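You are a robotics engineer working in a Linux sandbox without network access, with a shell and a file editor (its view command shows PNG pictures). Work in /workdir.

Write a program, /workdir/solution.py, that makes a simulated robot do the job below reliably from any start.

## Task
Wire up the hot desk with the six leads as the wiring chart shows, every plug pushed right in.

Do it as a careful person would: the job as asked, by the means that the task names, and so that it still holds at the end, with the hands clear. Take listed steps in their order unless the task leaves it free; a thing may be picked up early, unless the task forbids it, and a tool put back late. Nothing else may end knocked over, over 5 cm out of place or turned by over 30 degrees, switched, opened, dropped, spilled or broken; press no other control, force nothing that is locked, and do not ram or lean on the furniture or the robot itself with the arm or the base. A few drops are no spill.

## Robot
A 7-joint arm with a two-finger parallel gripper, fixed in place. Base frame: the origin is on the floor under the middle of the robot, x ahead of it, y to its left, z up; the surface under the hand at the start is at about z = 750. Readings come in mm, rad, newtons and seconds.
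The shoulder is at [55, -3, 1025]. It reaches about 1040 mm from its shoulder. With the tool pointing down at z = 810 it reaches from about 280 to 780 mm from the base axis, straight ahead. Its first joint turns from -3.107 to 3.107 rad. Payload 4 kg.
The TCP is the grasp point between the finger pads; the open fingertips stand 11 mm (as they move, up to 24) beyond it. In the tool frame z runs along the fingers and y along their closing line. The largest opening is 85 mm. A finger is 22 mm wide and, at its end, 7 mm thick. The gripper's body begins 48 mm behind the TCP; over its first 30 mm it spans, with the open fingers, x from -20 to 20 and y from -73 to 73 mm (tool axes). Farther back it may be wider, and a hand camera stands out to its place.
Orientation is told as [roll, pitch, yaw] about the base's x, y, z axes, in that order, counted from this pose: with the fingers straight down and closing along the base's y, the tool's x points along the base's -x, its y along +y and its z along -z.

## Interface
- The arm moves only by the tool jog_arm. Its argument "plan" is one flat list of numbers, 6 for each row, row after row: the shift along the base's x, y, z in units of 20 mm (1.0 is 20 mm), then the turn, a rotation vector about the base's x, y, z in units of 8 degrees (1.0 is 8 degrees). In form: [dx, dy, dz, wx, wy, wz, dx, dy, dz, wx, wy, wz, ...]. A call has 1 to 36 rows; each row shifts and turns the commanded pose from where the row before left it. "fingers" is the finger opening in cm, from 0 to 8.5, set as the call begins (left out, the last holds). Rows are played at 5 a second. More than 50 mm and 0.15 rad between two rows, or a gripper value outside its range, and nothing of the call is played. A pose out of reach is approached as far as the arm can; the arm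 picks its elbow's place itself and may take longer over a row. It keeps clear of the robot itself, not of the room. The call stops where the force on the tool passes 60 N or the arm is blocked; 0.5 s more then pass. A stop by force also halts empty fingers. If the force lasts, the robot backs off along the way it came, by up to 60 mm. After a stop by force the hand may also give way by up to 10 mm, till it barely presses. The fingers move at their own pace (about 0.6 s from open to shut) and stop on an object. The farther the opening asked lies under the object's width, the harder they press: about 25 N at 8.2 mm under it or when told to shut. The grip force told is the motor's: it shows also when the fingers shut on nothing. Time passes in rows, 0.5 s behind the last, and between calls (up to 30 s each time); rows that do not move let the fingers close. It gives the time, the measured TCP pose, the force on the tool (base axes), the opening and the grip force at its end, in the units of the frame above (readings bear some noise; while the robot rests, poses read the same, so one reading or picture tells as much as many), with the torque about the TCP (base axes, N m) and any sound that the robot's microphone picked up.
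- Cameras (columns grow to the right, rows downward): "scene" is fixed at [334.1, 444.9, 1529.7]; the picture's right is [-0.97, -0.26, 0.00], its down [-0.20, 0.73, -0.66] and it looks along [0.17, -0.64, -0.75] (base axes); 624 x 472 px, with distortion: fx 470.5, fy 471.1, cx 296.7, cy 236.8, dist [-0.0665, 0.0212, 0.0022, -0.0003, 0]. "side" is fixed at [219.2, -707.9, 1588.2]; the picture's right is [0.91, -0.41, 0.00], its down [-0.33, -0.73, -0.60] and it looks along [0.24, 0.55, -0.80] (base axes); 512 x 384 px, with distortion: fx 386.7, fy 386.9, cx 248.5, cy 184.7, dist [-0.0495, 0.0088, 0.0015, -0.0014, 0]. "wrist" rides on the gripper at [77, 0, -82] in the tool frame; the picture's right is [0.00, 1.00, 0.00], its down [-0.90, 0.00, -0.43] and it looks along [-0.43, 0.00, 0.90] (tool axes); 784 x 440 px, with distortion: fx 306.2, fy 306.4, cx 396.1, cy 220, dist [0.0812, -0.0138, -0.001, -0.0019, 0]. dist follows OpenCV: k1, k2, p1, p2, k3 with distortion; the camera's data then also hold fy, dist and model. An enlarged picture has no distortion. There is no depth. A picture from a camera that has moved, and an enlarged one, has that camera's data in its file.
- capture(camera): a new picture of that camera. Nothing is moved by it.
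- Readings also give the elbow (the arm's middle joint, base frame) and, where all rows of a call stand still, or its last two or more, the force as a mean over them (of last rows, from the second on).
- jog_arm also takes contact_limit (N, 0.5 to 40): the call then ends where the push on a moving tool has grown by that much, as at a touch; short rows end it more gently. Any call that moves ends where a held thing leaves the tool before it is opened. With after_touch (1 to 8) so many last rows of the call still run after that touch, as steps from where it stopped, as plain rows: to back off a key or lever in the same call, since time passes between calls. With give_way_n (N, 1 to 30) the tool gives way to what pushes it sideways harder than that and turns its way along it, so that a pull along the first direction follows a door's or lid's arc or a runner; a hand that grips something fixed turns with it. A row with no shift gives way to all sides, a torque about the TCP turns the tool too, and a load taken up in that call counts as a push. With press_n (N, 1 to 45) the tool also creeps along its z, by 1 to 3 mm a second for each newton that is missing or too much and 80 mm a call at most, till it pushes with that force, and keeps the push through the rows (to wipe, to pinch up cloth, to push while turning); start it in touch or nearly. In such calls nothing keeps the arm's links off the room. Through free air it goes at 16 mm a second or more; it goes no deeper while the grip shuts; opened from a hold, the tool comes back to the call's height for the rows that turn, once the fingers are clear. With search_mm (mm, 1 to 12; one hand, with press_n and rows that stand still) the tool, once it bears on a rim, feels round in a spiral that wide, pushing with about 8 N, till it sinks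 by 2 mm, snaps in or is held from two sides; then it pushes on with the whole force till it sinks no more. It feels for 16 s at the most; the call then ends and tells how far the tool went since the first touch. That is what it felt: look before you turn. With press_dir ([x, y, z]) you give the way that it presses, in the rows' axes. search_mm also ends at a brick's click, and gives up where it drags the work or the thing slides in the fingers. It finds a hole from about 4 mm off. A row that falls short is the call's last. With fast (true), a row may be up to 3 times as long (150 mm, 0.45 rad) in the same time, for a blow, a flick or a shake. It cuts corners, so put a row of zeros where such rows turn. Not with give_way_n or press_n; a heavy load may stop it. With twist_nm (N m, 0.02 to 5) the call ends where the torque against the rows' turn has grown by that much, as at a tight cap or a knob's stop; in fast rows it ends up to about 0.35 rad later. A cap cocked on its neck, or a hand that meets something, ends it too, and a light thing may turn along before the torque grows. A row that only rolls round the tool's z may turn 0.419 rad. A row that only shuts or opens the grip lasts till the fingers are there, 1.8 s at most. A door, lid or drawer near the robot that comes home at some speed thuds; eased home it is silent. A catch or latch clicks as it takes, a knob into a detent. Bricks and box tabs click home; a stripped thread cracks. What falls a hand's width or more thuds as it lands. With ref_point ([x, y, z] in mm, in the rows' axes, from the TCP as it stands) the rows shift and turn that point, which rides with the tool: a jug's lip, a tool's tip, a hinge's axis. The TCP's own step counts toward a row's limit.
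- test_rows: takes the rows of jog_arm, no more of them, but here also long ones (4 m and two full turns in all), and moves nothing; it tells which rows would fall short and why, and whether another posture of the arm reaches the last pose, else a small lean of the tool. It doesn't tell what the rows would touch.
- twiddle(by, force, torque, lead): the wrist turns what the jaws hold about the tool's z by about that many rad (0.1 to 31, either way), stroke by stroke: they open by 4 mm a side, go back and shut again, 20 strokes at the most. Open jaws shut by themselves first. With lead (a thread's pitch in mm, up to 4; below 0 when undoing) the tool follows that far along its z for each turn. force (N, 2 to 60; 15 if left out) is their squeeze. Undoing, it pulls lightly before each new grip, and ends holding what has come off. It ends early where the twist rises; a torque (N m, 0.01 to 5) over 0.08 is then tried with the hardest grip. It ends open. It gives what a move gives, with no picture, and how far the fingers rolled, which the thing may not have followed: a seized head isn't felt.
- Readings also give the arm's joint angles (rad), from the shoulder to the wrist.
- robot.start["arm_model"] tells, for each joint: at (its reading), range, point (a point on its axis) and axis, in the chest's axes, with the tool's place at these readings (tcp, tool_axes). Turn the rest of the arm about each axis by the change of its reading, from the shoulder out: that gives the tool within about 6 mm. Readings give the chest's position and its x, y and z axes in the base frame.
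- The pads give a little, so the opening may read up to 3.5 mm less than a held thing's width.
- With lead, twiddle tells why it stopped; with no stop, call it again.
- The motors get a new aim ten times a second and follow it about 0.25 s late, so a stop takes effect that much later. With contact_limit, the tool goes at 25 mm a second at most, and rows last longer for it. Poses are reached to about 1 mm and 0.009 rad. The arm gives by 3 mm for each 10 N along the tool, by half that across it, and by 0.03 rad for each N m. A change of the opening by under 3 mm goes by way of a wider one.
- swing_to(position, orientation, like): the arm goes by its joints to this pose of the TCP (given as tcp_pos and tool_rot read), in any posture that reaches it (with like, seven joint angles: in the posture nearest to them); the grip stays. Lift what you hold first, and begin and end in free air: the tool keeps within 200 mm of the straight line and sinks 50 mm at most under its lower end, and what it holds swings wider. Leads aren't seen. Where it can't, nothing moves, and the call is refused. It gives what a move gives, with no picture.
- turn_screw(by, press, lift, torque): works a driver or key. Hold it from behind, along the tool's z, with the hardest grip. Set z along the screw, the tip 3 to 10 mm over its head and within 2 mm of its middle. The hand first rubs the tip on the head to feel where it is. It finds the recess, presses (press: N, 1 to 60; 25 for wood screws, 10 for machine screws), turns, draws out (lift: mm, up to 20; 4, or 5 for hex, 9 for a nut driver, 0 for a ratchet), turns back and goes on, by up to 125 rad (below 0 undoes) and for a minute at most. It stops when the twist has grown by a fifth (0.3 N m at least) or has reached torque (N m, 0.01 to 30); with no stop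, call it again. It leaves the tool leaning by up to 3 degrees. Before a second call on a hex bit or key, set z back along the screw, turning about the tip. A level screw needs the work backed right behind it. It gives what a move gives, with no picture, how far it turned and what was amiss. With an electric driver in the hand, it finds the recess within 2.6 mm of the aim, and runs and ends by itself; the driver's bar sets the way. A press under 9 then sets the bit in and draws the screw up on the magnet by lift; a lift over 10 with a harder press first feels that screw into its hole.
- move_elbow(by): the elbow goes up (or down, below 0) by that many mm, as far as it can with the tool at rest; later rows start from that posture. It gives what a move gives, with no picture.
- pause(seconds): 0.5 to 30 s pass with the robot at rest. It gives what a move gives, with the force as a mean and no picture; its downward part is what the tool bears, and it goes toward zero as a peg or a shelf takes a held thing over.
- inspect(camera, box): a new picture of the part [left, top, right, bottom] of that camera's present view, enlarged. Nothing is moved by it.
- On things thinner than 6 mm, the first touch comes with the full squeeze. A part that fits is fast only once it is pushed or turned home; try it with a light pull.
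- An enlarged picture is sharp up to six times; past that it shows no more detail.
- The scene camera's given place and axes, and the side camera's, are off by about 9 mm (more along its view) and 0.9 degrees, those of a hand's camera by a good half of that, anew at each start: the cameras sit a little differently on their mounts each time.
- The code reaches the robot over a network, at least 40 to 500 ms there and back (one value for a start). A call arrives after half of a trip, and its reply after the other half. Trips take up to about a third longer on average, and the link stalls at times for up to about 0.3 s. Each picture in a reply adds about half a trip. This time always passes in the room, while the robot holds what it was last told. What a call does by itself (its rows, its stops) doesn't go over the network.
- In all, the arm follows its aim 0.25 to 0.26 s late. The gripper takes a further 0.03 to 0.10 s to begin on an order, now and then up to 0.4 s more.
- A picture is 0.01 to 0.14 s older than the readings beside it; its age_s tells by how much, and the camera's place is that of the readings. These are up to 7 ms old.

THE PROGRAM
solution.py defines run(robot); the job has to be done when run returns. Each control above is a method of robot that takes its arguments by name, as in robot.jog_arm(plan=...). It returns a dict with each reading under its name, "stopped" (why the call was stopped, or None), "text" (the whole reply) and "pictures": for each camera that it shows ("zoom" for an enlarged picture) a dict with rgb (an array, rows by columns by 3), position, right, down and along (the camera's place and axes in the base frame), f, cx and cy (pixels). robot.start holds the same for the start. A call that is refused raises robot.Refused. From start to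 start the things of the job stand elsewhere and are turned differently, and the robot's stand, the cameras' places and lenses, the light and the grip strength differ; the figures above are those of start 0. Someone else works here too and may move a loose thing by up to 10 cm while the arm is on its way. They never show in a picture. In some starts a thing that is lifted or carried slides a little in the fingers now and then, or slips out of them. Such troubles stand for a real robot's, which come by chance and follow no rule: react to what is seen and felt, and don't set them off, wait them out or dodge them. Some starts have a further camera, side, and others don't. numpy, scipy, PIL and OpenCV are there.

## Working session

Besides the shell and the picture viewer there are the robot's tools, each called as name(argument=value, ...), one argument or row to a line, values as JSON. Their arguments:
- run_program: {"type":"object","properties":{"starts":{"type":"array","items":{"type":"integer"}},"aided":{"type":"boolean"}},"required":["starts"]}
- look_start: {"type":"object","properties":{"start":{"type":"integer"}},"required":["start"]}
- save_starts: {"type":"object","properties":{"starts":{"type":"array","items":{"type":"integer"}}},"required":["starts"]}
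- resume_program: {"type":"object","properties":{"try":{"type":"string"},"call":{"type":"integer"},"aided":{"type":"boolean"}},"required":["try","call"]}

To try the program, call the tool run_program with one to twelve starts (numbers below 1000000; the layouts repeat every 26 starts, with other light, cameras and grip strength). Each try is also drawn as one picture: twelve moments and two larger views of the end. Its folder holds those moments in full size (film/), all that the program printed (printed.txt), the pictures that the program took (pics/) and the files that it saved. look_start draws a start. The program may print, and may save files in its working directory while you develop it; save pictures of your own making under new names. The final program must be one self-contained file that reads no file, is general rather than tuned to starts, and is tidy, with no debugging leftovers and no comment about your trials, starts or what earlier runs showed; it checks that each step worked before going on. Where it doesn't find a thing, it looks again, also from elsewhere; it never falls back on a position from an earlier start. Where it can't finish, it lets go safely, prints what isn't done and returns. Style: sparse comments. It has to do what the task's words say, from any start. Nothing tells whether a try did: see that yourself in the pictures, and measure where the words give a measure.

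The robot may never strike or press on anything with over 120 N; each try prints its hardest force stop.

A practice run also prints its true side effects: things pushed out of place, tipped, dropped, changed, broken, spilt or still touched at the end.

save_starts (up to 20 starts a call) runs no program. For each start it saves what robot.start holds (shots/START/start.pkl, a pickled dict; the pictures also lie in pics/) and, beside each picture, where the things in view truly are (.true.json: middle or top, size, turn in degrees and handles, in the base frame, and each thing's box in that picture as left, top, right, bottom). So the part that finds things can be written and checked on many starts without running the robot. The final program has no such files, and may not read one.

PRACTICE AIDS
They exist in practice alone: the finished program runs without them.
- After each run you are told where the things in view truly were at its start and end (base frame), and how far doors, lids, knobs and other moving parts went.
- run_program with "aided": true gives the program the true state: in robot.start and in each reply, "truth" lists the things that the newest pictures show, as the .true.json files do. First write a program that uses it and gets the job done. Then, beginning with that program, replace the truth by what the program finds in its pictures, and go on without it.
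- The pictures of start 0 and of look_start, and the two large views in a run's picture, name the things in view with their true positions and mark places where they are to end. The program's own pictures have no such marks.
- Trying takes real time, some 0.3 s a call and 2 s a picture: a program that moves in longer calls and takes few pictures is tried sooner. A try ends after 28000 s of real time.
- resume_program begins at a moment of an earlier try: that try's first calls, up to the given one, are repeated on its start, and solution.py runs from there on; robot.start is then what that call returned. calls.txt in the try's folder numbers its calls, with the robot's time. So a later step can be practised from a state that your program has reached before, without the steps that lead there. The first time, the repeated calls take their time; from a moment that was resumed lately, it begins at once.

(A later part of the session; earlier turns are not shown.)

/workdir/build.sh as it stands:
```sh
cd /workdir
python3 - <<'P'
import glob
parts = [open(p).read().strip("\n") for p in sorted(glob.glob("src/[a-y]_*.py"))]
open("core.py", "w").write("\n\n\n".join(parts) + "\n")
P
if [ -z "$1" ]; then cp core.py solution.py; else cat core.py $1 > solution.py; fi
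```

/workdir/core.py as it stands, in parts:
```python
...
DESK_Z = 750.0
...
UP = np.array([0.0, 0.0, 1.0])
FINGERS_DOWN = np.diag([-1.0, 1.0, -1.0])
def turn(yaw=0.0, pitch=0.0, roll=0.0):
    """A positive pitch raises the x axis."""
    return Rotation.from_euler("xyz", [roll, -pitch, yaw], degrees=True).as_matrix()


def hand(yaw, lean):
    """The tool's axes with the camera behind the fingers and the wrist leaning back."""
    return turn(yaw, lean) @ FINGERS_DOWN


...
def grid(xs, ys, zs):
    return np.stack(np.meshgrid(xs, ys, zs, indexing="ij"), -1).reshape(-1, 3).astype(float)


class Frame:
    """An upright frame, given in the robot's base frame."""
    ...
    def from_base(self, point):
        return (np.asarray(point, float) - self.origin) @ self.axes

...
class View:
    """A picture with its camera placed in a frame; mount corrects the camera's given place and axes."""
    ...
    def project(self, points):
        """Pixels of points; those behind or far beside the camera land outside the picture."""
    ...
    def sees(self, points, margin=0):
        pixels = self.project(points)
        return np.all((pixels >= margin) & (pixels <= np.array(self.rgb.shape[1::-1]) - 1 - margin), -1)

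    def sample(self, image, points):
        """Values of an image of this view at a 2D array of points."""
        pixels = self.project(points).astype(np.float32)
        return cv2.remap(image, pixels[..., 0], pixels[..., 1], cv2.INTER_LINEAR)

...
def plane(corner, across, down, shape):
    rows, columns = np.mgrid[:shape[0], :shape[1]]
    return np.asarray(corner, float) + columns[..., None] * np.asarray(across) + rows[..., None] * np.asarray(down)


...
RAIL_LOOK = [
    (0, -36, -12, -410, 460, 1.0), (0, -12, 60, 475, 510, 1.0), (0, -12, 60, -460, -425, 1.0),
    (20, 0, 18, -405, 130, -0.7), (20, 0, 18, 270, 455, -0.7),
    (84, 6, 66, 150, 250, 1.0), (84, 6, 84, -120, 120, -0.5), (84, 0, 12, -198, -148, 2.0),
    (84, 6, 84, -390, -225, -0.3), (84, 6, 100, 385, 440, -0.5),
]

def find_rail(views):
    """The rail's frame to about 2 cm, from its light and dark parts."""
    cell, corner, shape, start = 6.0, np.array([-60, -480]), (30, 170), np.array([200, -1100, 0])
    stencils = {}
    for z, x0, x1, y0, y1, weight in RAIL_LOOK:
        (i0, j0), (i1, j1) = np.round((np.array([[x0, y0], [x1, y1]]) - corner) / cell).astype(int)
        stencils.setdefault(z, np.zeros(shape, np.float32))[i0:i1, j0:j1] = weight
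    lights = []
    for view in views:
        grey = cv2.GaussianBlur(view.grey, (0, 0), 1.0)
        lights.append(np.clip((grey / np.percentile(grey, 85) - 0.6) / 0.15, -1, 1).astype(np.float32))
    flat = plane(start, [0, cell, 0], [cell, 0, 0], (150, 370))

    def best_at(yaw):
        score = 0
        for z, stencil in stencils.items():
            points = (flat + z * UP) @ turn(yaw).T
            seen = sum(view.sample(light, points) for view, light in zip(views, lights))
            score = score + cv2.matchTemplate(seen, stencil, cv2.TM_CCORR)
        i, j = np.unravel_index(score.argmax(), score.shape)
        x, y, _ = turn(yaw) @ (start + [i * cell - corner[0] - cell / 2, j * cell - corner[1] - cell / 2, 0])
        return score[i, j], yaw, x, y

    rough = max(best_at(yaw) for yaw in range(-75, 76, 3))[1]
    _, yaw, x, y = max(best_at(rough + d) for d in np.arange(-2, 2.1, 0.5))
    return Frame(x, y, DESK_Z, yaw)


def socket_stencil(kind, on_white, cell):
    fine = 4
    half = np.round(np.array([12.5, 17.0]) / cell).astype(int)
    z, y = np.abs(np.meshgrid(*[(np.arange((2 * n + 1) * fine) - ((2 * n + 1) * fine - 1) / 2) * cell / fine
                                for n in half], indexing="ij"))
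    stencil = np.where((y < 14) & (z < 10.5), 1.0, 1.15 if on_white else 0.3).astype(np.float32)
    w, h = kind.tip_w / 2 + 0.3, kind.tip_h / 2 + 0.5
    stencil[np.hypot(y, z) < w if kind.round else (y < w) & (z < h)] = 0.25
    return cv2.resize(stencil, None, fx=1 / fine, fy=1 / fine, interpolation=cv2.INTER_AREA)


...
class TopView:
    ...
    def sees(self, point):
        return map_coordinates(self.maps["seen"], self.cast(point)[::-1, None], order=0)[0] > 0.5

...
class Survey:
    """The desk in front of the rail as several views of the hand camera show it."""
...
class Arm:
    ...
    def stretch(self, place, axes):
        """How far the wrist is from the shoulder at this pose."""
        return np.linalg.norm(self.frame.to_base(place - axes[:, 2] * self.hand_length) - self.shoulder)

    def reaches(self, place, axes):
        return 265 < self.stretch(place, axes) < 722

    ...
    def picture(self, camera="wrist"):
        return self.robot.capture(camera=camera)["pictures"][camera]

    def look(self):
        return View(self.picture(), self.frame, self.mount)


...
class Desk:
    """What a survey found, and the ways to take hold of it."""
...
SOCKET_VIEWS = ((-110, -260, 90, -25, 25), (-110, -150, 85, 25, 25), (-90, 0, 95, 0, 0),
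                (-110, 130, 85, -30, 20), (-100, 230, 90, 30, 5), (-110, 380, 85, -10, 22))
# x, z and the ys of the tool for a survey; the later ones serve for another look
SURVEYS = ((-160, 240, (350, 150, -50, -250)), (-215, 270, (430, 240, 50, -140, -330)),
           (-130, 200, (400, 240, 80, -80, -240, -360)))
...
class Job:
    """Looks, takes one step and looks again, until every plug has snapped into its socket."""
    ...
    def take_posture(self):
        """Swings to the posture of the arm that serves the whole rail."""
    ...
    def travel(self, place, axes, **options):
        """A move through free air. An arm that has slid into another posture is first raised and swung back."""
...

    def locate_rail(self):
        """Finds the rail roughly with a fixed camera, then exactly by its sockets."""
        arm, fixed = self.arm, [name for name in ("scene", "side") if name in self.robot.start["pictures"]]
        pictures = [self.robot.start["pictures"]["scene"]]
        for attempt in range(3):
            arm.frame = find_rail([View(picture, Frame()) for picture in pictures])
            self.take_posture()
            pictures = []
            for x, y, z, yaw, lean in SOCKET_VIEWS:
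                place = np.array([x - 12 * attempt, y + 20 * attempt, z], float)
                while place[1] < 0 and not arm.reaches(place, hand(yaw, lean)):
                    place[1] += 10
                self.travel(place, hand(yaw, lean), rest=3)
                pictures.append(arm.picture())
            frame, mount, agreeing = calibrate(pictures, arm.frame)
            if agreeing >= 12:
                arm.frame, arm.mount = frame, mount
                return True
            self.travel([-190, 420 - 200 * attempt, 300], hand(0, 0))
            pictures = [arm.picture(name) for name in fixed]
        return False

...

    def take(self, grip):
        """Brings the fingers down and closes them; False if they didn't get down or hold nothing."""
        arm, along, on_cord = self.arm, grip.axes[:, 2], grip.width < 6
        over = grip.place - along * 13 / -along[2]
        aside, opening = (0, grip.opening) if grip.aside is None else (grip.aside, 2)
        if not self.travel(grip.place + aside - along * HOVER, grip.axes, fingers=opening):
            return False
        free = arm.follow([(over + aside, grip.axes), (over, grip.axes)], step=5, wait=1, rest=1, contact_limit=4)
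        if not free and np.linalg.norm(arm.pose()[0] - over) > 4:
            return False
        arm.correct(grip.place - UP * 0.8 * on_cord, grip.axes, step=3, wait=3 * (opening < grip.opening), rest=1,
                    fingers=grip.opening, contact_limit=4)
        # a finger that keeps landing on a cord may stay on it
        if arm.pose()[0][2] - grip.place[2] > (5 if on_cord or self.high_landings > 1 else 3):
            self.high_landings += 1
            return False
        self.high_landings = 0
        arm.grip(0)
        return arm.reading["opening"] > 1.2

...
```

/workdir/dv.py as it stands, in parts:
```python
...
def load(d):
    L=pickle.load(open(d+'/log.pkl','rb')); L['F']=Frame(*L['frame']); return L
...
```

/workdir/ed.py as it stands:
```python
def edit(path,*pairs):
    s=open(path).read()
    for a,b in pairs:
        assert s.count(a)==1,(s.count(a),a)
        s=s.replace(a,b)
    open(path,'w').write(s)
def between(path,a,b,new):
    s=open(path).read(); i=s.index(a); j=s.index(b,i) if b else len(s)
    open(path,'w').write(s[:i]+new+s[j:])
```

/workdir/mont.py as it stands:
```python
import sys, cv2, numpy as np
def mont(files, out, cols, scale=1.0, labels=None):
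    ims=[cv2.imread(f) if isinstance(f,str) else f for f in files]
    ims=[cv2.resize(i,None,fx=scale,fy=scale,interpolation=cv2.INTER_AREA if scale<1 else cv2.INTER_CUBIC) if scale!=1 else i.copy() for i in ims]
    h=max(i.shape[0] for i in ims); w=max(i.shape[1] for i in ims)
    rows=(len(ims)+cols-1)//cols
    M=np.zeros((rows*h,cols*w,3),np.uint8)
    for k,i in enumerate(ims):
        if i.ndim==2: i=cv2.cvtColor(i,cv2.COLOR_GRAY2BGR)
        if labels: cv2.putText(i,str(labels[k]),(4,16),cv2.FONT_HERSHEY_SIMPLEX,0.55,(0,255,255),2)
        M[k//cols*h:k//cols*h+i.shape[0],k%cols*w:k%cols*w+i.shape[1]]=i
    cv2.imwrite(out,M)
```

View /workdir/v/sv.png

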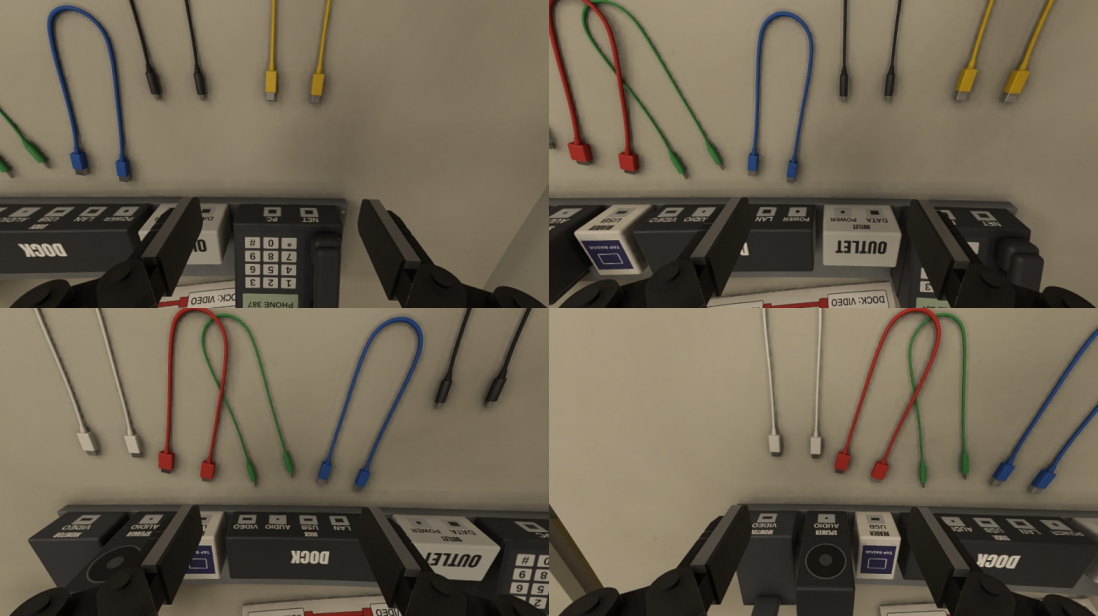

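```bash
cd /workdir; cp -r src old/src_035; python3 - <<'EOF'
from ed import *
between('src/b_rail.py','def find_rail(views):','def socket_stencil','''def lightness(view):
    """A picture's light parts as 1 and its dark parts as -1."""
    grey = cv2.GaussianBlur(view.grey, (0, 0), 1.0)
    return np.clip((grey / np.percentile(grey, 85) - 0.6) / 0.15, -1, 1).astype(np.float32)


def find_rail(pictures):
    """The rail's frame to a few centimetres, from its light and dark parts in all the pictures together."""
    cell, corner, shape, start = 6.0, np.array([-60, -480]), (30, 170), np.array([200, -1100, 0])
    stencils = {}
    for z, x0, x1, y0, y1, weight in RAIL_LOOK:
        (i0, j0), (i1, j1) = np.round((np.array([[x0, y0], [x1, y1]]) - corner) / cell).astype(int)
        stencils.setdefault(z, np.zeros(shape, np.float32))[i0:i1, j0:j1] = weight
    views, fine = [View(picture, Frame()) for picture in pictures], 4.0
    floor = plane([-1000, -1400, 0], [0, fine, 0], [fine, 0, 0], (600, 700))
    plans = {z: sum(view.sample(lightness(view), floor + z * UP) for view in views) for z in stencils}
    searched = plane(start, [0, cell, 0], [cell, 0, 0], (150, 370))

    def best_at(yaw):
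        spots = np.ascontiguousarray((searched @ turn(yaw).T - floor[0, 0])[..., 1::-1] / fine, np.float32)
        score = sum(cv2.matchTemplate(cv2.remap(plans[z], spots, None, cv2.INTER_LINEAR), stencil, cv2.TM_CCORR)
                    for z, stencil in stencils.items())
        i, j = np.unravel_index(score.argmax(), score.shape)
        x, y, _ = turn(yaw) @ (start + [i * cell - corner[0] - cell / 2, j * cell - corner[1] - cell / 2, 0])
        return score[i, j], yaw, x, y

    rough = max(best_at(yaw) for yaw in range(-75, 76, 3))[1]
    _, yaw, x, y = max(best_at(rough + d) for d in np.arange(-2, 2.1, 0.5))
    return Frame(x, y, DESK_Z, yaw)


''')
edit('src/m_arm.py',('''        return self.robot.capture(camera=camera)["pictures"][camera]

    def look(self):
        return View(self.picture(), self.frame, self.mount)
''','''        return self.robot.capture(camera=camera)["pictures"][camera]
'''))
between('src/p_job.py','    def locate_rail(self):','    def take(self, grip):','''    def picture_from(self, x, y, z):
        """A picture down on the desk; the wrist leans toward the shoulder where the arm is too short."""
        arm = self.arm
        shoulder = arm.frame.from_base(arm.shoulder)
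        place, side = np.array([max(x, shoulder[0] + 295), y, z], float), np.sign(y - shoulder[1])
        for inward, roll in itertools.product(range(0, 300, 20), range(0, 31, 5)):
            pose = place - [0, side * inward, 0], turn(roll=side * roll) @ FINGERS_DOWN
            if arm.stretch(*pose) < 700:
                break
        self.travel(*pose, rest=1, fingers=85)
        return arm.picture()

    def sweep(self, x, z, ys):
        """Pictures from a row of places along the rail, beginning at the nearer end."""
        return [self.picture_from(x, y, z) for y in (ys if self.arm.pose()[0][1] > 50 else ys[::-1])]

    def sight_rail(self, pictures):
        """Finds the rail roughly; whether looks from high over it bear that out, so that the hand may come down."""
        arm = self.arm
        arm.frame = find_rail(pictures)
        self.take_posture()
        for _ in range(3):
            pictures = pictures + self.sweep(*OVERVIEW)
            expected, arm.frame = arm.frame, find_rail(pictures)
            if np.linalg.norm(arm.frame.origin - expected.origin) < 30 and abs(arm.frame.yaw - expected.yaw) < 3:
                return True
        return False

    def socket_pictures(self, attempt):
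        arm, pictures = self.arm, []
        for x, y, z, yaw, lean in SOCKET_VIEWS:
            place = np.array([x - 12 * attempt, y + 20 * attempt, z], float)
            while place[1] < 0 and not arm.reaches(place, hand(yaw, lean)):
                place[1] += 10
            self.travel(place, hand(yaw, lean), rest=3)
            pictures.append(arm.picture())
        return pictures

    def locate_rail(self):
        """Finds the rail roughly with all cameras, then exactly by its sockets."""
        arm, cameras = self.arm, [name for name in ("scene", "side", "wrist") if name in self.robot.start["pictures"]]
        pictures = [self.robot.start["pictures"][name] for name in cameras]
        for attempt in range(3):
            if self.sight_rail(pictures):
                frame, mount, agreeing = calibrate(self.socket_pictures(attempt), arm.frame)
                if agreeing >= 12:
                    arm.frame, arm.mount = frame, mount
                    return True
            self.travel([-190, 420 - 200 * attempt, 300], hand(0, 0))
            pictures = [arm.picture(name) for name in cameras]
        return False

    def survey(self, kind):
        """Looks over the desk, and notes which plugs have come out again."""
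        views = [View(picture, self.arm.frame, self.arm.mount) for picture in self.sweep(*SURVEYS[kind])]
        desk = Desk(Survey(views), self.arm, self.wired, set(self.held_at), self.last_seen)
        self.wired, self.last_seen = desk.wired, dict(desk.plugs)
        return desk

''')
edit('src/p_job.py',('''# x, z and the ys of the tool for a survey; the later ones serve for another look
''','''# x, z and the ys of the tool for a look at the rail, and for a survey; the later surveys serve for another look
OVERVIEW = (-160, 290, (350, 150, -50, -250))
'''))
EOF
cat src/z_common.py | head -30; sed -n 1,12p src/p_job.py
cat > src/z_loc.py <<'EOF'


import pickle
np.set_printoptions(precision=1, suppress=True, linewidth=200, legacy="1.25")
plain_find = find_rail
FOUND = []
def find_rail(pictures):
    f = plain_find(pictures); FOUND.append(f); return f
plain_cal = calibrate
def calibrate(p, f):
    r = plain_cal(p, f); print("agree", r[2], end=" "); return r
def run(robot):
    job = Job(robot)
    ok = job.locate_rail()
    tf = job.arm.frame
    print(ok, tf.origin, round(tf.yaw, 2), *[np.r_[tf.from_base(f.origin)[:2], f.yaw - tf.yaw] for f in FOUND])
EOF
bash build.sh; python3 unused.py
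cat > t28.py <<'EOF'
import glob,pickle,numpy as np,cv2,time
import core as S
from multiprocessing import Pool
cv2.setNumThreads(1)
np.set_printoptions(precision=0,suppress=True,linewidth=200,legacy="1.25")
T=pickle.load(open('true_frames.pkl','rb'))
def one(d):
    n=int(d[6:]); P=pickle.load(open(d+'/start.pkl','rb'))['pictures']; tf=S.Frame(*T[n%26]); r=[]
    for cams in (('scene','wrist'),('scene','side','wrist')):
        f=S.find_rail([P[c] for c in cams]); r.append(np.r_[tf.from_base(f.origin)[:2],f.yaw-tf.yaw])
    return n,np.array(r)
if __name__=='__main__':
    with Pool(2) as P: o=dict(P.map(one,sorted(glob.glob('shots/*'),key=lambda d:int(d[6:]))))
    E=np.array(list(o.values())); print(np.percentile(E,[0,3,50,97,100],axis=0).reshape(5,-1))
    for n,r in o.items():
        if (np.abs(r)>[28,28,3]).any(): print(n,n%26,r.ravel())
EOF
export OMP_NUM_THREADS=1 OPENBLAS_NUM_THREADS=1; time python3 t28.py
```

```text
import pickle
np.set_printoptions(precision=1, suppress=True, linewidth=200)
def setup(robot):
    arm = Arm(robot)
    arm.frame, score = find_rail([View(robot.start["pictures"]["scene"], Frame())], np.arange(-75, 76, 3.0))
    place, axes = np.array([-200, 20, 270.]), hand(0, 10)
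    x, y, _ = arm.frame.to_base(place) - arm.shoulder
    bearing = np.arctan2(y, x)
    like = [float(v) for v in (bearing + 0.3, 0.4, 0.45, 1.7, 2.65, -1.0, 0.4 - bearing + np.radians(arm.frame.yaw))]
    arm.swing(place, axes, like)
    pics = []
    for x, y, z, yaw, lean in ((-110, 380, 85, -10, 22), (-100, 230, 90, 30, 5), (-110, 130, 85, -30, 20), (-90, 0, 95, 0, 0), (-110, -150, 85, 25, 25), (-110, -260, 90, -25, 25)):
        while not arm.reaches(np.array([x, y, z]), hand(yaw, lean)) and y < 0: y += 10
        ok = arm.move([x, y, z], hand(yaw, lean), rest=3)
        if not ok: print("stopped", arm.reading["stopped"])
        pics.append(arm.picture())
    arm.frame, arm.mount, n = calibrate(pics, arm.frame)
    print("cal", arm.frame.origin.round(2), round(arm.frame.yaw,3), arm.mount[:3].round(1), np.degrees(arm.mount[3:]).round(2), n)
    return arm, pics


# ---------------------------------------------------------------- the job

SOCKET_VIEWS = ((-110, -260, 90, -25, 25), (-110, -150, 85, 25, 25), (-90, 0, 95, 0, 0),
                (-110, 130, 85, -30, 20), (-100, 230, 90, 30, 5), (-110, 380, 85, -10, 22))
# x, z and the ys of the tool for a look at the rail, and for a survey; the later surveys serve for another look
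OVERVIEW = (-160, 290, (350, 150, -50, -250))
SURVEYS = ((-160, 240, (350, 150, -50, -250)), (-215, 270, (430, 240, 50, -140, -330)),
           (-130, 200, (400, 240, 80, -80, -240, -360)))
# where else to try, sideways and up, when a plug's tip meets the socket's rim
NUDGES = ((0, 0), (0, 2.5), (0, -2.5), (-2, 1), (2, 1), (0, 5))
unused top run
unused local take_posture {None}
[[-73. -27.  -4. -66. -25.  -2.]
 [-23. -15.  -1. -20. -12.  -1.]
 [ -8.   2.   0.  -6.   2.   0.]
 [ 12.  18.   2.   6.  16.   2.]
 [ 18.  35.   3.  12.  24.   3.]]
30 4 [-53.  11.  -4. -38.   8.  -2.]
100009 13 [-21.  35.   1. -21.   3.   3.]
130561 15 [-73. -27.  -2. -66. -16.  -2.]
real	4m25.363s
user	7m25.058s
sys	1m5.036s
```

```bash
cd /workdir; sed -i 's/^    job = Job(robot)$/    robot.start["pictures"].pop("side", None)\n    job = Job(robot)/' src/z_loc.py; bash build.sh src/z_loc.py; tail -9 solution.py
```

```text
plain_cal = calibrate
def calibrate(p, f):
    r = plain_cal(p, f); print("agree", r[2], end=" "); return r
def run(robot):
    robot.start["pictures"].pop("side", None)
    job = Job(robot)
    ok = job.locate_rail()
    tf = job.arm.frame
    print(ok, tf.origin, round(tf.yaw, 2), *[np.r_[tf.from_base(f.origin)[:2], f.yaw - tf.yaw] for f in FOUND])
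```

run_program(
  starts=[130561,30,100063,100115,100009,100034,100149],
)

```text
start 130561: the program ran to its end; ended at 58 s after 29 calls; force stops 0; side effects: none; picture: runs/046_start130561/film.png
truly, at the start (base frame, mm): black lead middle [299.0, -41.0, 752.0]; black plug middle [389.0, 50.0, 756.0], turned -59.0 degrees; black plug middle [422.0, -5.0, 756.0], turned -59.0 degrees; blue lead middle [302.0, -171.0, 753.0]; blue plug middle [399.0, -85.0, 756.0], turned -63.0 degrees; blue plug middle [428.0, -142.0, 756.0], turned -63.0 degrees; yellow lead middle [243.0, 170.0, 752.0]; yellow plug middle [372.0, 177.0, 756.0], turned -101.0 degrees; yellow plug middle [360.0, 114.0, 756.0], turned -101.0 degrees; white lead middle [379.0, -534.0, 752.0]; white plug middle [478.0, -453.0, 755.0], turned -65.0 degrees; white plug middle [505.0, -511.0, 755.0], turned -65.0 degrees; green lead middle [342.0, -298.0, 752.0]; green plug middle [440.0, -212.0, 755.0], turned -61.0 degrees; green plug middle [470.0, -268.0, 755.0], turned -61.0 degrees; red lead middle [381.0, -364.0, 754.0]
truly, at the end (base frame, mm): black lead middle [299.0, -41.0, 752.0]; black plug middle [389.0, 50.0, 756.0], turned -59.0 degrees; black plug middle [422.0, -5.0, 756.0], turned -59.0 degrees; blue lead middle [302.0, -171.0, 753.0]; blue plug middle [399.0, -85.0, 756.0], turned -63.0 degrees; blue plug middle [428.0, -142.0, 756.0], turned -63.0 degrees; yellow lead middle [243.0, 170.0, 752.0]; yellow plug middle [372.0, 177.0, 756.0], turned -101.0 degrees; yellow plug middle [360.0, 114.0, 756.0], turned -101.0 degrees; white lead middle [379.0, -534.0, 752.0]; white plug middle [478.0, -453.0, 755.0], turned -65.0 degrees; white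 plug middle [505.0, -511.0, 755.0], turned -65.0 degrees; green lead middle [342.0, -298.0, 752.0]; green plug middle [440.0, -212.0, 755.0], turned -61.0 degrees; green plug middle [470.0, -268.0, 755.0], turned -61.0 degrees; red lead middle [381.0, -364.0, 754.0]
agree 22 True [ 556.9 -174.5  749.8] 0.01 [-72.7 -27.5  -2. ] [-8.8 -1.   1. ] [-4.4  0.3  0.5]

start 30: the program ran to its end; ended at 51 s after 29 calls; force stops 0; side effects: none; picture: runs/046_start30/film.png
truly, at the start (base frame, mm): black lead middle [223.0, 470.0, 753.0]; black plug middle [317.0, 555.0, 756.0], turned -67.0 degrees; black plug middle [343.0, 496.0, 756.0], turned -67.0 degrees; blue lead middle [284.0, 288.0, 753.0]; blue plug middle [389.0, 364.0, 756.0], turned -69.0 degrees; blue plug middle [413.0, 304.0, 756.0], turned -69.0 degrees; yellow lead middle [156.0, 342.0, 753.0]; yellow plug middle [145.0, 472.0, 756.0], turned -9.0 degrees; yellow plug middle [208.0, 461.0, 756.0], turned -9.0 degrees; white lead middle [589.0, 5.0, 752.0]; white plug middle [649.0, 118.0, 755.0], turned -42.0 degrees; white plug middle [696.0, 75.0, 755.0], turned -42.0 degrees; green lead middle [415.0, 225.0, 752.0]; green plug middle [530.0, 289.0, 755.0], turned -75.0 degrees; green plug middle [546.0, 227.0, 755.0], turned -75.0 degrees; red lead middle [579.0, 121.0, 753.0]
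truly, at the end (base frame, mm): black lead middle [223.0, 470.0, 753.0]; black plug middle [317.0, 555.0, 756.0], turned -67.0 degrees; black plug middle [343.0, 496.0, 756.0], turned -67.0 degrees; blue lead middle [284.0, 288.0, 753.0]; blue plug middle [389.0, 364.0, 756.0], turned -69.0 degrees; blue plug middle [413.0, 304.0, 756.0], turned -69.0 degrees; yellow lead middle [156.0, 342.0, 753.0]; yellow plug middle [145.0, 472.0, 756.0], turned -9.0 degrees; yellow plug middle [208.0, 461.0, 756.0], turned -9.0 degrees; white lead middle [589.0, 5.0, 752.0]; white plug middle [649.0, 118.0, 755.0], turned -42.0 degrees; white plug middle [696.0, 75.0, 755.0], turned -42.0 degrees; green lead middle [415.0, 225.0, 752.0]; green plug middle [530.0, 289.0, 755.0], turned -75.0 degrees; green plug middle [546.0, 227.0, 755.0], turned -75.0 degrees; red lead middle [579.0, 121.0, 753.0]
agree 18 True [552.5 376.1 749.9] 45.02 [-52.1  11.3  -4. ] [-15.7  -0.3  -0. ] [-15.7  -0.3  -0. ]

start 100063: the program ran to its end; ended at 48 s after 21 calls; force stops 0; side effects: none; picture: runs/046_start100063/film.png
truly, at the start (base frame, mm): black lead middle [299.0, -41.0, 752.0]; black plug middle [389.0, 50.0, 756.0], turned -59.0 degrees; black plug middle [422.0, -5.0, 756.0], turned -59.0 degrees; blue lead middle [302.0, -171.0, 753.0]; blue plug middle [399.0, -85.0, 756.0], turned -63.0 degrees; blue plug middle [428.0, -142.0, 756.0], turned -63.0 degrees; yellow lead middle [243.0, 170.0, 752.0]; yellow plug middle [372.0, 177.0, 756.0], turned -101.0 degrees; yellow plug middle [360.0, 114.0, 756.0], turned -101.0 degrees; white lead middle [379.0, -534.0, 752.0]; white plug middle [478.0, -453.0, 755.0], turned -65.0 degrees; white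 plug middle [505.0, -511.0, 755.0], turned -65.0 degrees; green lead middle [342.0, -298.0, 752.0]; green plug middle [440.0, -212.0, 755.0], turned -61.0 degrees; green plug middle [470.0, -268.0, 755.0], turned -61.0 degrees; red lead middle [381.0, -365.0, 754.0]
truly, at the end (base frame, mm): black lead middle [299.0, -41.0, 752.0]; black plug middle [389.0, 50.0, 756.0], turned -59.0 degrees; black plug middle [422.0, -5.0, 756.0], turned -59.0 degrees; blue lead middle [302.0, -171.0, 753.0]; blue plug middle [399.0, -85.0, 756.0], turned -63.0 degrees; blue plug middle [428.0, -142.0, 756.0], turned -63.0 degrees; yellow lead middle [243.0, 170.0, 752.0]; yellow plug middle [372.0, 177.0, 756.0], turned -101.0 degrees; yellow plug middle [360.0, 114.0, 756.0], turned -101.0 degrees; white lead middle [379.0, -534.0, 752.0]; white plug middle [478.0, -453.0, 755.0], turned -65.0 degrees; white plug middle [505.0, -511.0, 755.0], turned -65.0 degrees; green lead middle [342.0, -298.0, 752.0]; green plug middle [440.0, -212.0, 755.0], turned -61.0 degrees; green plug middle [470.0, -268.0, 755.0], turned -61.0 degrees; red lead middle [381.0, -365.0, 754.0]
agree 21 True [ 556.8 -174.9  750. ] 0.0 [-23.1  -9.6   2. ] [-10.3   0.7   0.5]

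start 100115: the program ran to its end; ended at 50 s after 21 calls; force stops 0; side effects: none; picture: runs/046_start100115/film.png
truly, at the start (base frame, mm): black lead middle [299.0, -41.0, 752.0]; black plug middle [389.0, 50.0, 756.0], turned -59.0 degrees; black plug middle [422.0, -5.0, 756.0], turned -59.0 degrees; blue lead middle [302.0, -171.0, 753.0]; blue plug middle [399.0, -85.0, 756.0], turned -63.0 degrees; blue plug middle [428.0, -142.0, 756.0], turned -63.0 degrees; yellow lead middle [243.0, 170.0, 752.0]; yellow plug middle [372.0, 177.0, 756.0], turned -101.0 degrees; yellow plug middle [360.0, 114.0, 756.0], turned -101.0 degrees; white lead middle [379.0, -534.0, 752.0]; white plug middle [478.0, -453.0, 755.0], turned -65.0 degrees; white plug middle [505.0, -511.0, 755.0], turned -65.0 degrees; green lead middle [342.0, -298.0, 752.0]; green plug middle [440.0, -212.0, 755.0], turned -61.0 degrees; green plug middle [470.0, -268.0, 755.0], turned -61.0 degrees; red lead middle [381.0, -365.0, 754.0]
truly, at the end (base frame, mm): black lead middle [299.0, -41.0, 752.0]; black plug middle [389.0, 50.0, 756.0], turned -59.0 degrees; black plug middle [422.0, -5.0, 756.0], turned -59.0 degrees; blue lead middle [302.0, -171.0, 753.0]; blue plug middle [399.0, -85.0, 756.0], turned -63.0 degrees; blue plug middle [428.0, -142.0, 756.0], turned -63.0 degrees; yellow lead middle [243.0, 170.0, 752.0]; yellow plug middle [372.0, 177.0, 756.0], turned -101.0 degrees; yellow plug middle [360.0, 114.0, 756.0], turned -101.0 degrees; white lead middle [379.0, -534.0, 752.0]; white plug middle [478.0, -453.0, 755.0], turned -65.0 degrees; white plug middle [505.0, -511.0, 755.0], turned -65.0 degrees; green lead middle [342.0,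 -298.0, 752.0]; green plug middle [440.0, -212.0, 755.0], turned -61.0 degrees; green plug middle [470.0, -268.0, 755.0], turned -61.0 degrees; red lead middle [381.0, -365.0, 754.0]
agree 21 True [ 556.8 -174.3  749.9] -0.01 [-5.8  1.3  0. ] [-5.8  1.3  0. ]

start 100009: the program ran to its end; ended at 41 s after 21 calls; force stops 0; side effects: none; picture: runs/046_start100009/film.png
truly, at the start (base frame, mm): black lead middle [340.0, 296.0, 752.0]; black plug middle [379.0, 416.0, 756.0], turned -28.0 degrees; black plug middle [435.0, 386.0, 756.0], turned -35.0 degrees; blue lead middle [383.0, 202.0, 754.0]; blue plug middle [458.0, 311.0, 756.0], turned -47.0 degrees; blue plug middle [496.0, 260.0, 756.0], turned -48.0 degrees; yellow lead middle [100.0, 606.0, 753.0]; yellow plug middle [218.0, 659.0, 756.0], turned -80.0 degrees; yellow plug middle [229.0, 596.0, 756.0], turned -80.0 degrees; white lead middle [559.0, -79.0, 751.0]; white plug middle [596.0, 44.0, 755.0], turned -31.0 degrees; white plug middle [651.0, 11.0, 755.0], turned -31.0 degrees; green lead middle [460.0, 246.0, 752.0]; green plug middle [555.0, 335.0, 755.0], turned -61.0 degrees; green plug middle [587.0, 279.0, 755.0], turned -61.0 degrees; red lead middle [568.0, 87.0, 753.0]
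truly, at the end (base frame, mm): black lead middle [340.0, 296.0, 752.0]; black plug middle [379.0, 416.0, 756.0], turned -28.0 degrees; black plug middle [435.0, 386.0, 756.0], turned -35.0 degrees; blue lead middle [383.0, 202.0, 754.0]; blue plug middle [458.0, 311.0, 756.0], turned -47.0 degrees; blue plug middle [496.0, 260.0, 756.0], turned -48.0 degrees; yellow lead middle [100.0, 606.0, 753.0]; yellow plug middle [218.0, 659.0, 756.0], turned -80.0 degrees; yellow plug middle [229.0, 596.0, 756.0], turned -80.0 degrees; white lead middle [559.0, -79.0, 751.0]; white plug middle [596.0, 44.0, 755.0], turned -31.0 degrees; white plug middle [651.0, 11.0, 755.0], turned -31.0 degrees; green lead middle [460.0, 246.0, 752.0]; green plug middle [555.0, 335.0, 755.0], turned -61.0 degrees; green plug middle [587.0, 279.0, 755.0], turned -61.0 degrees; red lead middle [568.0, 87.0, 753.0]
agree 17 True [552.6 376.2 749.9] 45.03 [-20.1  34.8   1. ] [-15.8   5.7  -0. ]

start 100034: the program ran to its end; ended at 41 s after 21 calls; force stops 0; side effects: none; picture: runs/046_start100034/film.png
truly, at the start (base frame, mm): black lead middle [312.0, 393.0, 756.0]; black plug middle [395.0, 488.0, 756.0], turned -56.0 degrees; black plug middle [431.0, 435.0, 756.0], turned -56.0 degrees; blue lead middle [368.0, 213.0, 753.0]; blue plug middle [450.0, 313.0, 756.0], turned -54.0 degrees; blue plug middle [488.0, 262.0, 756.0], turned -54.0 degrees; yellow lead middle [209.0, 290.0, 753.0]; yellow plug middle [206.0, 420.0, 756.0], turned -13.0 degrees; yellow plug middle [268.0, 405.0, 756.0], turned -13.0 degrees; white lead middle [655.0, -77.0, 752.0]; white plug middle [737.0, 23.0, 755.0], turned -54.0 degrees; white plug middle [774.0,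 -29.0, 755.0], turned -54.0 degrees; green lead middle [479.0, 149.0, 752.0]; green plug middle [564.0, 248.0, 755.0], turned -55.0 degrees; green plug middle [601.0, 196.0, 755.0], turned -55.0 degrees; red lead middle [577.0, 19.0, 753.0]
truly, at the end (base frame, mm): black lead middle [312.0, 393.0, 756.0]; black plug middle [395.0, 488.0, 756.0], turned -56.0 degrees; black plug middle [431.0, 435.0, 756.0], turned -56.0 degrees; blue lead middle [368.0, 213.0, 753.0]; blue plug middle [450.0, 313.0, 756.0], turned -54.0 degrees; blue plug middle [488.0, 262.0, 756.0], turned -54.0 degrees; yellow lead middle [209.0, 290.0, 753.0]; yellow plug middle [206.0, 420.0, 756.0], turned -13.0 degrees; yellow plug middle [268.0, 405.0, 756.0], turned -13.0 degrees; white lead middle [655.0, -77.0, 752.0]; white plug middle [737.0, 23.0, 755.0], turned -54.0 degrees; white plug middle [774.0, -29.0, 755.0], turned -54.0 degrees; green lead middle [479.0, 149.0, 752.0]; green plug middle [564.0, 248.0, 755.0], turned -55.0 degrees; green plug middle [601.0, 196.0, 755.0], turned -55.0 degrees; red lead middle [577.0, 19.0, 753.0]
agree 17 True [623.4 306.1 749.8] 44.97 [-16.3  15.4   0. ] [-18.1   9.8  -0.5]

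start 100149: the program ran to its end; ended at 41 s after 21 calls; force stops 0; side effects: none; picture: runs/046_start100149/film.png
truly, at the start (base frame, mm): black lead middle [269.0, 426.0, 752.0]; black plug middle [368.0, 508.0, 756.0], turned -65.0 degrees; black plug middle [395.0, 450.0, 756.0], turned -65.0 degrees; blue lead middle [376.0, 152.0, 753.0]; blue plug middle [434.0, 268.0, 756.0], turned -41.0 degrees; blue plug middle [483.0, 226.0, 756.0], turned -41.0 degrees; yellow lead middle [145.0, 561.0, 753.0]; yellow plug middle [229.0, 660.0, 756.0], turned -54.0 degrees; yellow plug middle [266.0, 608.0, 756.0], turned -54.0 degrees; white lead middle [620.0, 75.0, 752.0]; white plug middle [720.0, 155.0, 755.0], turned -66.0 degrees; white plug middle [746.0, 96.0, 755.0], turned -66.0 degrees; green lead middle [491.0, 204.0, 754.0]; green plug middle [463.0, 335.0, 755.0], turned -13.0 degrees; green plug middle [526.0, 321.0, 755.0], turned -13.0 degrees; red lead middle [538.0, 149.0, 753.0]
truly, at the end (base frame, mm): black lead middle [269.0, 426.0, 752.0]; black plug middle [368.0, 508.0, 756.0], turned -65.0 degrees; black plug middle [395.0, 450.0, 756.0], turned -65.0 degrees; blue lead middle [376.0, 152.0, 753.0]; blue plug middle [434.0, 268.0, 756.0], turned -41.0 degrees; blue plug middle [483.0, 226.0, 756.0], turned -41.0 degrees; yellow lead middle [145.0, 561.0, 753.0]; yellow plug middle [229.0, 660.0, 756.0], turned -54.0 degrees; yellow plug middle [266.0, 608.0, 756.0], turned -54.0 degrees; white lead middle [620.0, 75.0, 752.0]; white plug middle [720.0, 155.0, 755.0], turned -66.0 degrees; white plug middle [746.0, 96.0, 755.0], turned -66.0 degrees; green lead middle [491.0, 204.0, 754.0]; green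 plug middle [463.0, 335.0, 755.0], turned -13.0 degrees; green plug middle [526.0, 321.0, 755.0], turned -13.0 degrees; red lead middle [538.0, 149.0, 753.0]
agree 20 True [552.7 376.2 749.9] 45.0 [-13.3 -13.    1. ] [-9.8 -0.2  0. ]
```

```bash
cd /workdir; bash build.sh; md5sum solution.py; cat > t29.py <<'EOF'
import glob,pickle,numpy as np,cv2
import core as S
from mont import mont
np.set_printoptions(precision=2,suppress=True,linewidth=200,legacy="1.25")
T=pickle.load(open('true_frames.pkl','rb'))
rows={}
for d in glob.glob('shots/*'):
    n=int(d[6:]); P=pickle.load(open(d+'/start.pkl','rb'))['pictures']; tf=S.Frame(*T[n%26])
    v=S.View(P['wrist'],tf)
    pts=S.grid(np.arange(-300,-20,4),np.arange(-500,550,4),[0]); pts=pts[v.sees(pts,3)]
    c,r=v.project(pts).astype(int).T; col=v.rgb[r,c].astype(float); g=col.mean(1); keep=g>0.8*np.percentile(g,70)
    desk=np.median(col[keep],0)
    hp=v.grey-cv2.GaussianBlur(v.grey,(0,0),1.5); noise=1.48*np.median(np.abs(hp[r,c][keep]))/desk.mean()
    gx=np.hypot(cv2.Sobel(v.grey,cv2.CV_32F,1,0),cv2.Sobel(v.grey,cv2.CV_32F,0,1)); gb=cv2.GaussianBlur(gx,(0,0),0.1)
    g2=cv2.GaussianBlur(v.grey,(0,0),2); g2=np.hypot(cv2.Sobel(g2,cv2.CV_32F,1,0),cv2.Sobel(g2,cv2.CV_32F,0,1))
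    sharp=np.percentile(gx,99.7)/np.percentile(g2,99.7)
    rows[n]=dict(level=desk.mean(),rb=desk[0]/desk[2],g=2*desk[1]/(desk[0]+desk[2]),noise=noise*100,sharp=sharp,f=P['wrist']['f'])
for k in ('level','rb','g','noise','sharp','f'):
    o=sorted(rows,key=lambda n:rows[n][k]); print(k,[(n,n%26,round(float(rows[n][k]),2)) for n in o[:4]],'med',round(float(rows[o[96]][k]),2),[(n,n%26,round(float(rows[n][k]),2)) for n in o[-4:]])
pickle.dump(rows,open('looks.pkl','wb'))
# chart, from the most frontal fixed camera for each layout
tiles=[]
for L in range(26):
    cand=[]
    for d in glob.glob('shots/*'):
        n=int(d[6:])
        if n%26!=L: continue
        P=pickle.load(open(d+'/start.pkl','rb'))['pictures']
        for c in ('scene','side'):
            v=S.View(P[c],S.Frame(*T[L])); q=S.grid([190,330],[-60,380],[0]); q[:,2]=np.where(q[:,0]>200,330,60)
            if v.sees(q).all():
                px=v.project(q).astype(np.float32); cand.append((cv2.contourArea(cv2.convexHull(px)),n,c,v))
    a,n,c,v=max(cand,key=lambda t:t[0])
    up=np.array([140,0,270.]); up/=np.linalg.norm(up)
    t=v.sample(v.rgb,S.plane(np.array([330,430,330.])+up*30,[0,-2,0],-up*2,(200,270)))
    tiles.append(np.ascontiguousarray(t[...,::-1]))
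mont(tiles,'v/charts.png',6,1.0,list(range(26)))
EOF
python3 t29.py
```

```text
f6e5264a430090201e95fb2db5cb827b  solution.py
level [(100070, 22, 96.33), (100142, 16, 98.33), (16, 16, 106.0), (100151, 25, 112.33)] med 140.33 [(100034, 12, 183.67), (100020, 24, 189.0), (100120, 20, 190.67), (100039, 17, 215.33)]
rb [(100019, 23, 1.01), (100069, 21, 1.06), (100049, 1, 1.08), (100099, 25, 1.09)] med 1.24 [(100076, 2, 1.4), (100135, 9, 1.4), (100078, 4, 1.46), (100159, 7, 1.49)]
g [(100078, 4, 1.01), (100159, 7, 1.01), (100132, 6, 1.02), (100018, 22, 1.02)] med 1.06 [(29, 3, 1.09), (100095, 21, 1.09), (100081, 7, 1.1), (100099, 25, 1.11)]
noise [(100120, 20, 0.44), (100003, 7, 0.47), (100019, 23, 0.48), (14, 14, 0.48)] med 0.58 [(100094, 20, 0.71), (100093, 19, 0.75), (100070, 22, 0.79), (100151, 25, 0.8)]
sharp [(100078, 4, 1.82), (100034, 12, 1.84), (100059, 11, 1.85), (100157, 5, 1.87)] med 2.5 [(100012, 16, 3.3), (100107, 7, 3.34), (100117, 17, 3.34), (100143, 17, 3.45)]
f [(100063, 15, 306.2), (3, 3, 306.2), (100012, 16, 306.2), (100078, 4, 306.2)] med 306.2 [(100113, 13, 306.2), (100139, 13, 306.2), (28, 2, 306.2), (100074, 0, 306.2)]
```

View /workdir/v/charts.png

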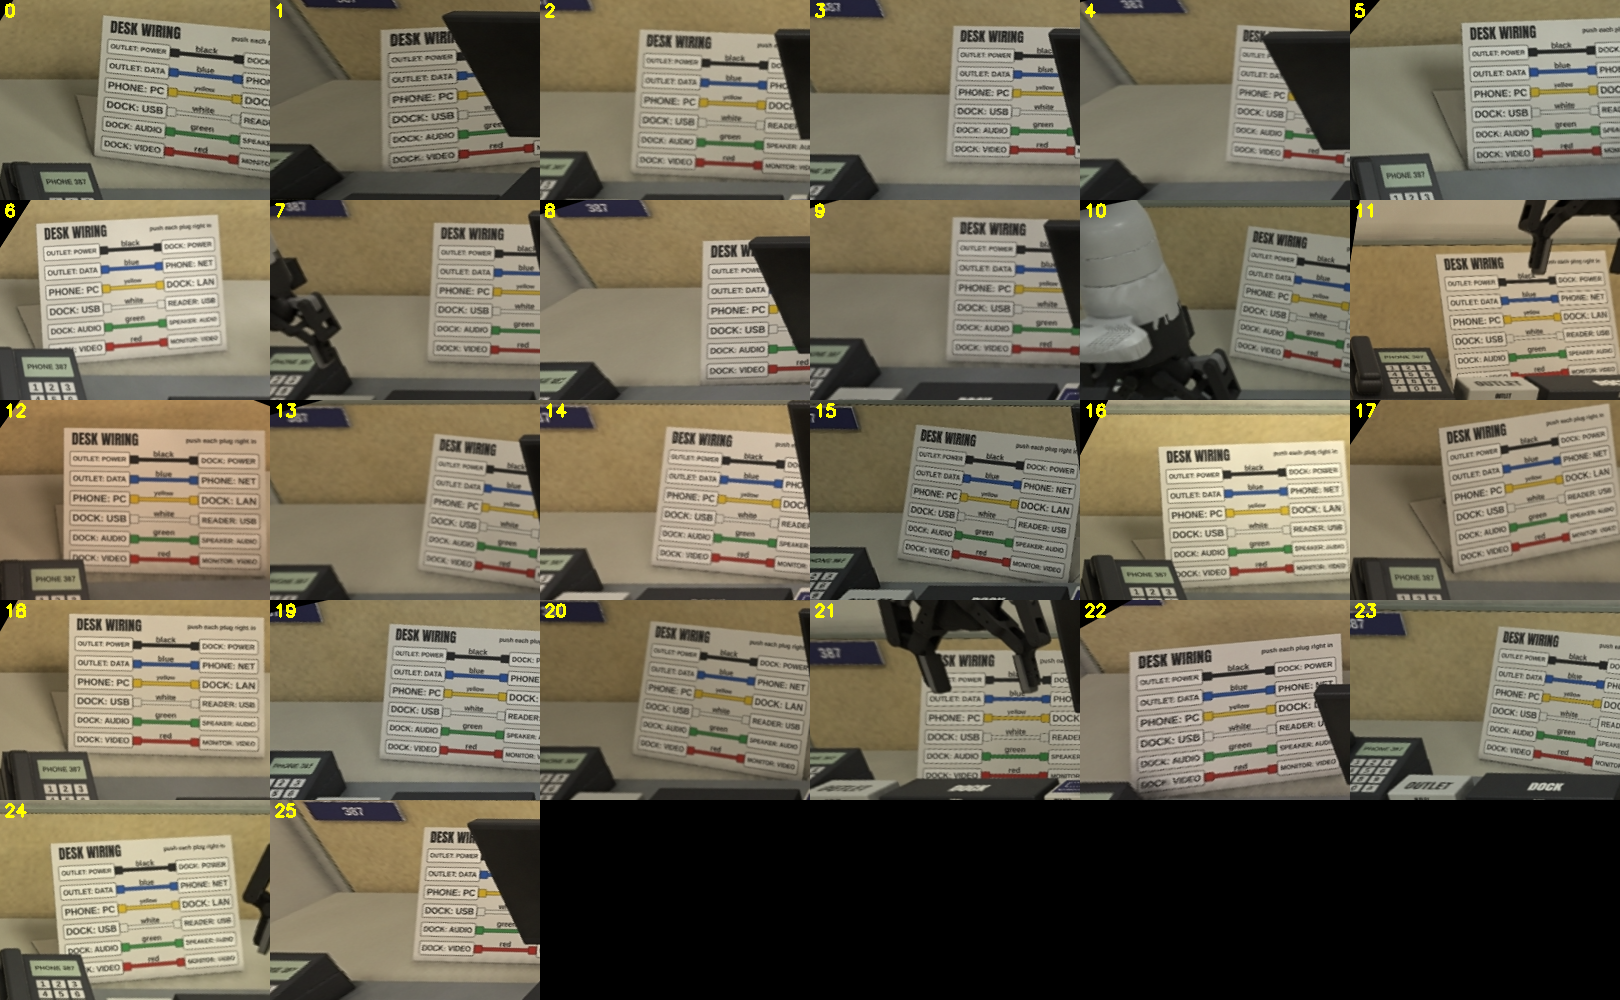

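```bash
cd /workdir; bash build.sh src/z_dev.py; python3 - <<'EOF'
import glob,pickle,numpy as np,cv2
import core as S
from mont import mont
T=pickle.load(open('true_frames.pkl','rb'))
tiles=[];labs=[]
for L in (0,1,2,3,4,5,7,8,9,10,13,14,19,21,23,25):
    cand=[]
    for d in glob.glob('shots/*'):
        n=int(d[6:])
        if n%26!=L: continue
        P=pickle.load(open(d+'/start.pkl','rb'))['pictures']
        for c in ('scene','side'):
            v=S.View(P[c],S.Frame(*T[L])); q=S.grid([190,330],[-250,150],[0]); q[:,2]=np.where(q[:,0]>200,330,60)
            if v.sees(q).all() and v.eye[1]>0:
                px=v.project(q).astype(np.float32); cand.append((cv2.contourArea(cv2.convexHull(px)),n,c,v))
    a,n,c,v=max(cand,key=lambda t:t[0])
    up=np.array([140,0,270.]); up/=np.linalg.norm(up)
    t=v.sample(v.rgb,S.plane(np.array([330,200,330.])+up*20,[0,-1.8,0],-up*1.8,(200,320)))
    tiles.append(np.ascontiguousarray(t[...,::-1])); labs.append(L)
mont(tiles,'v/charts.png',4,1.0,labs)
EOF
```

```text
(no output)
```

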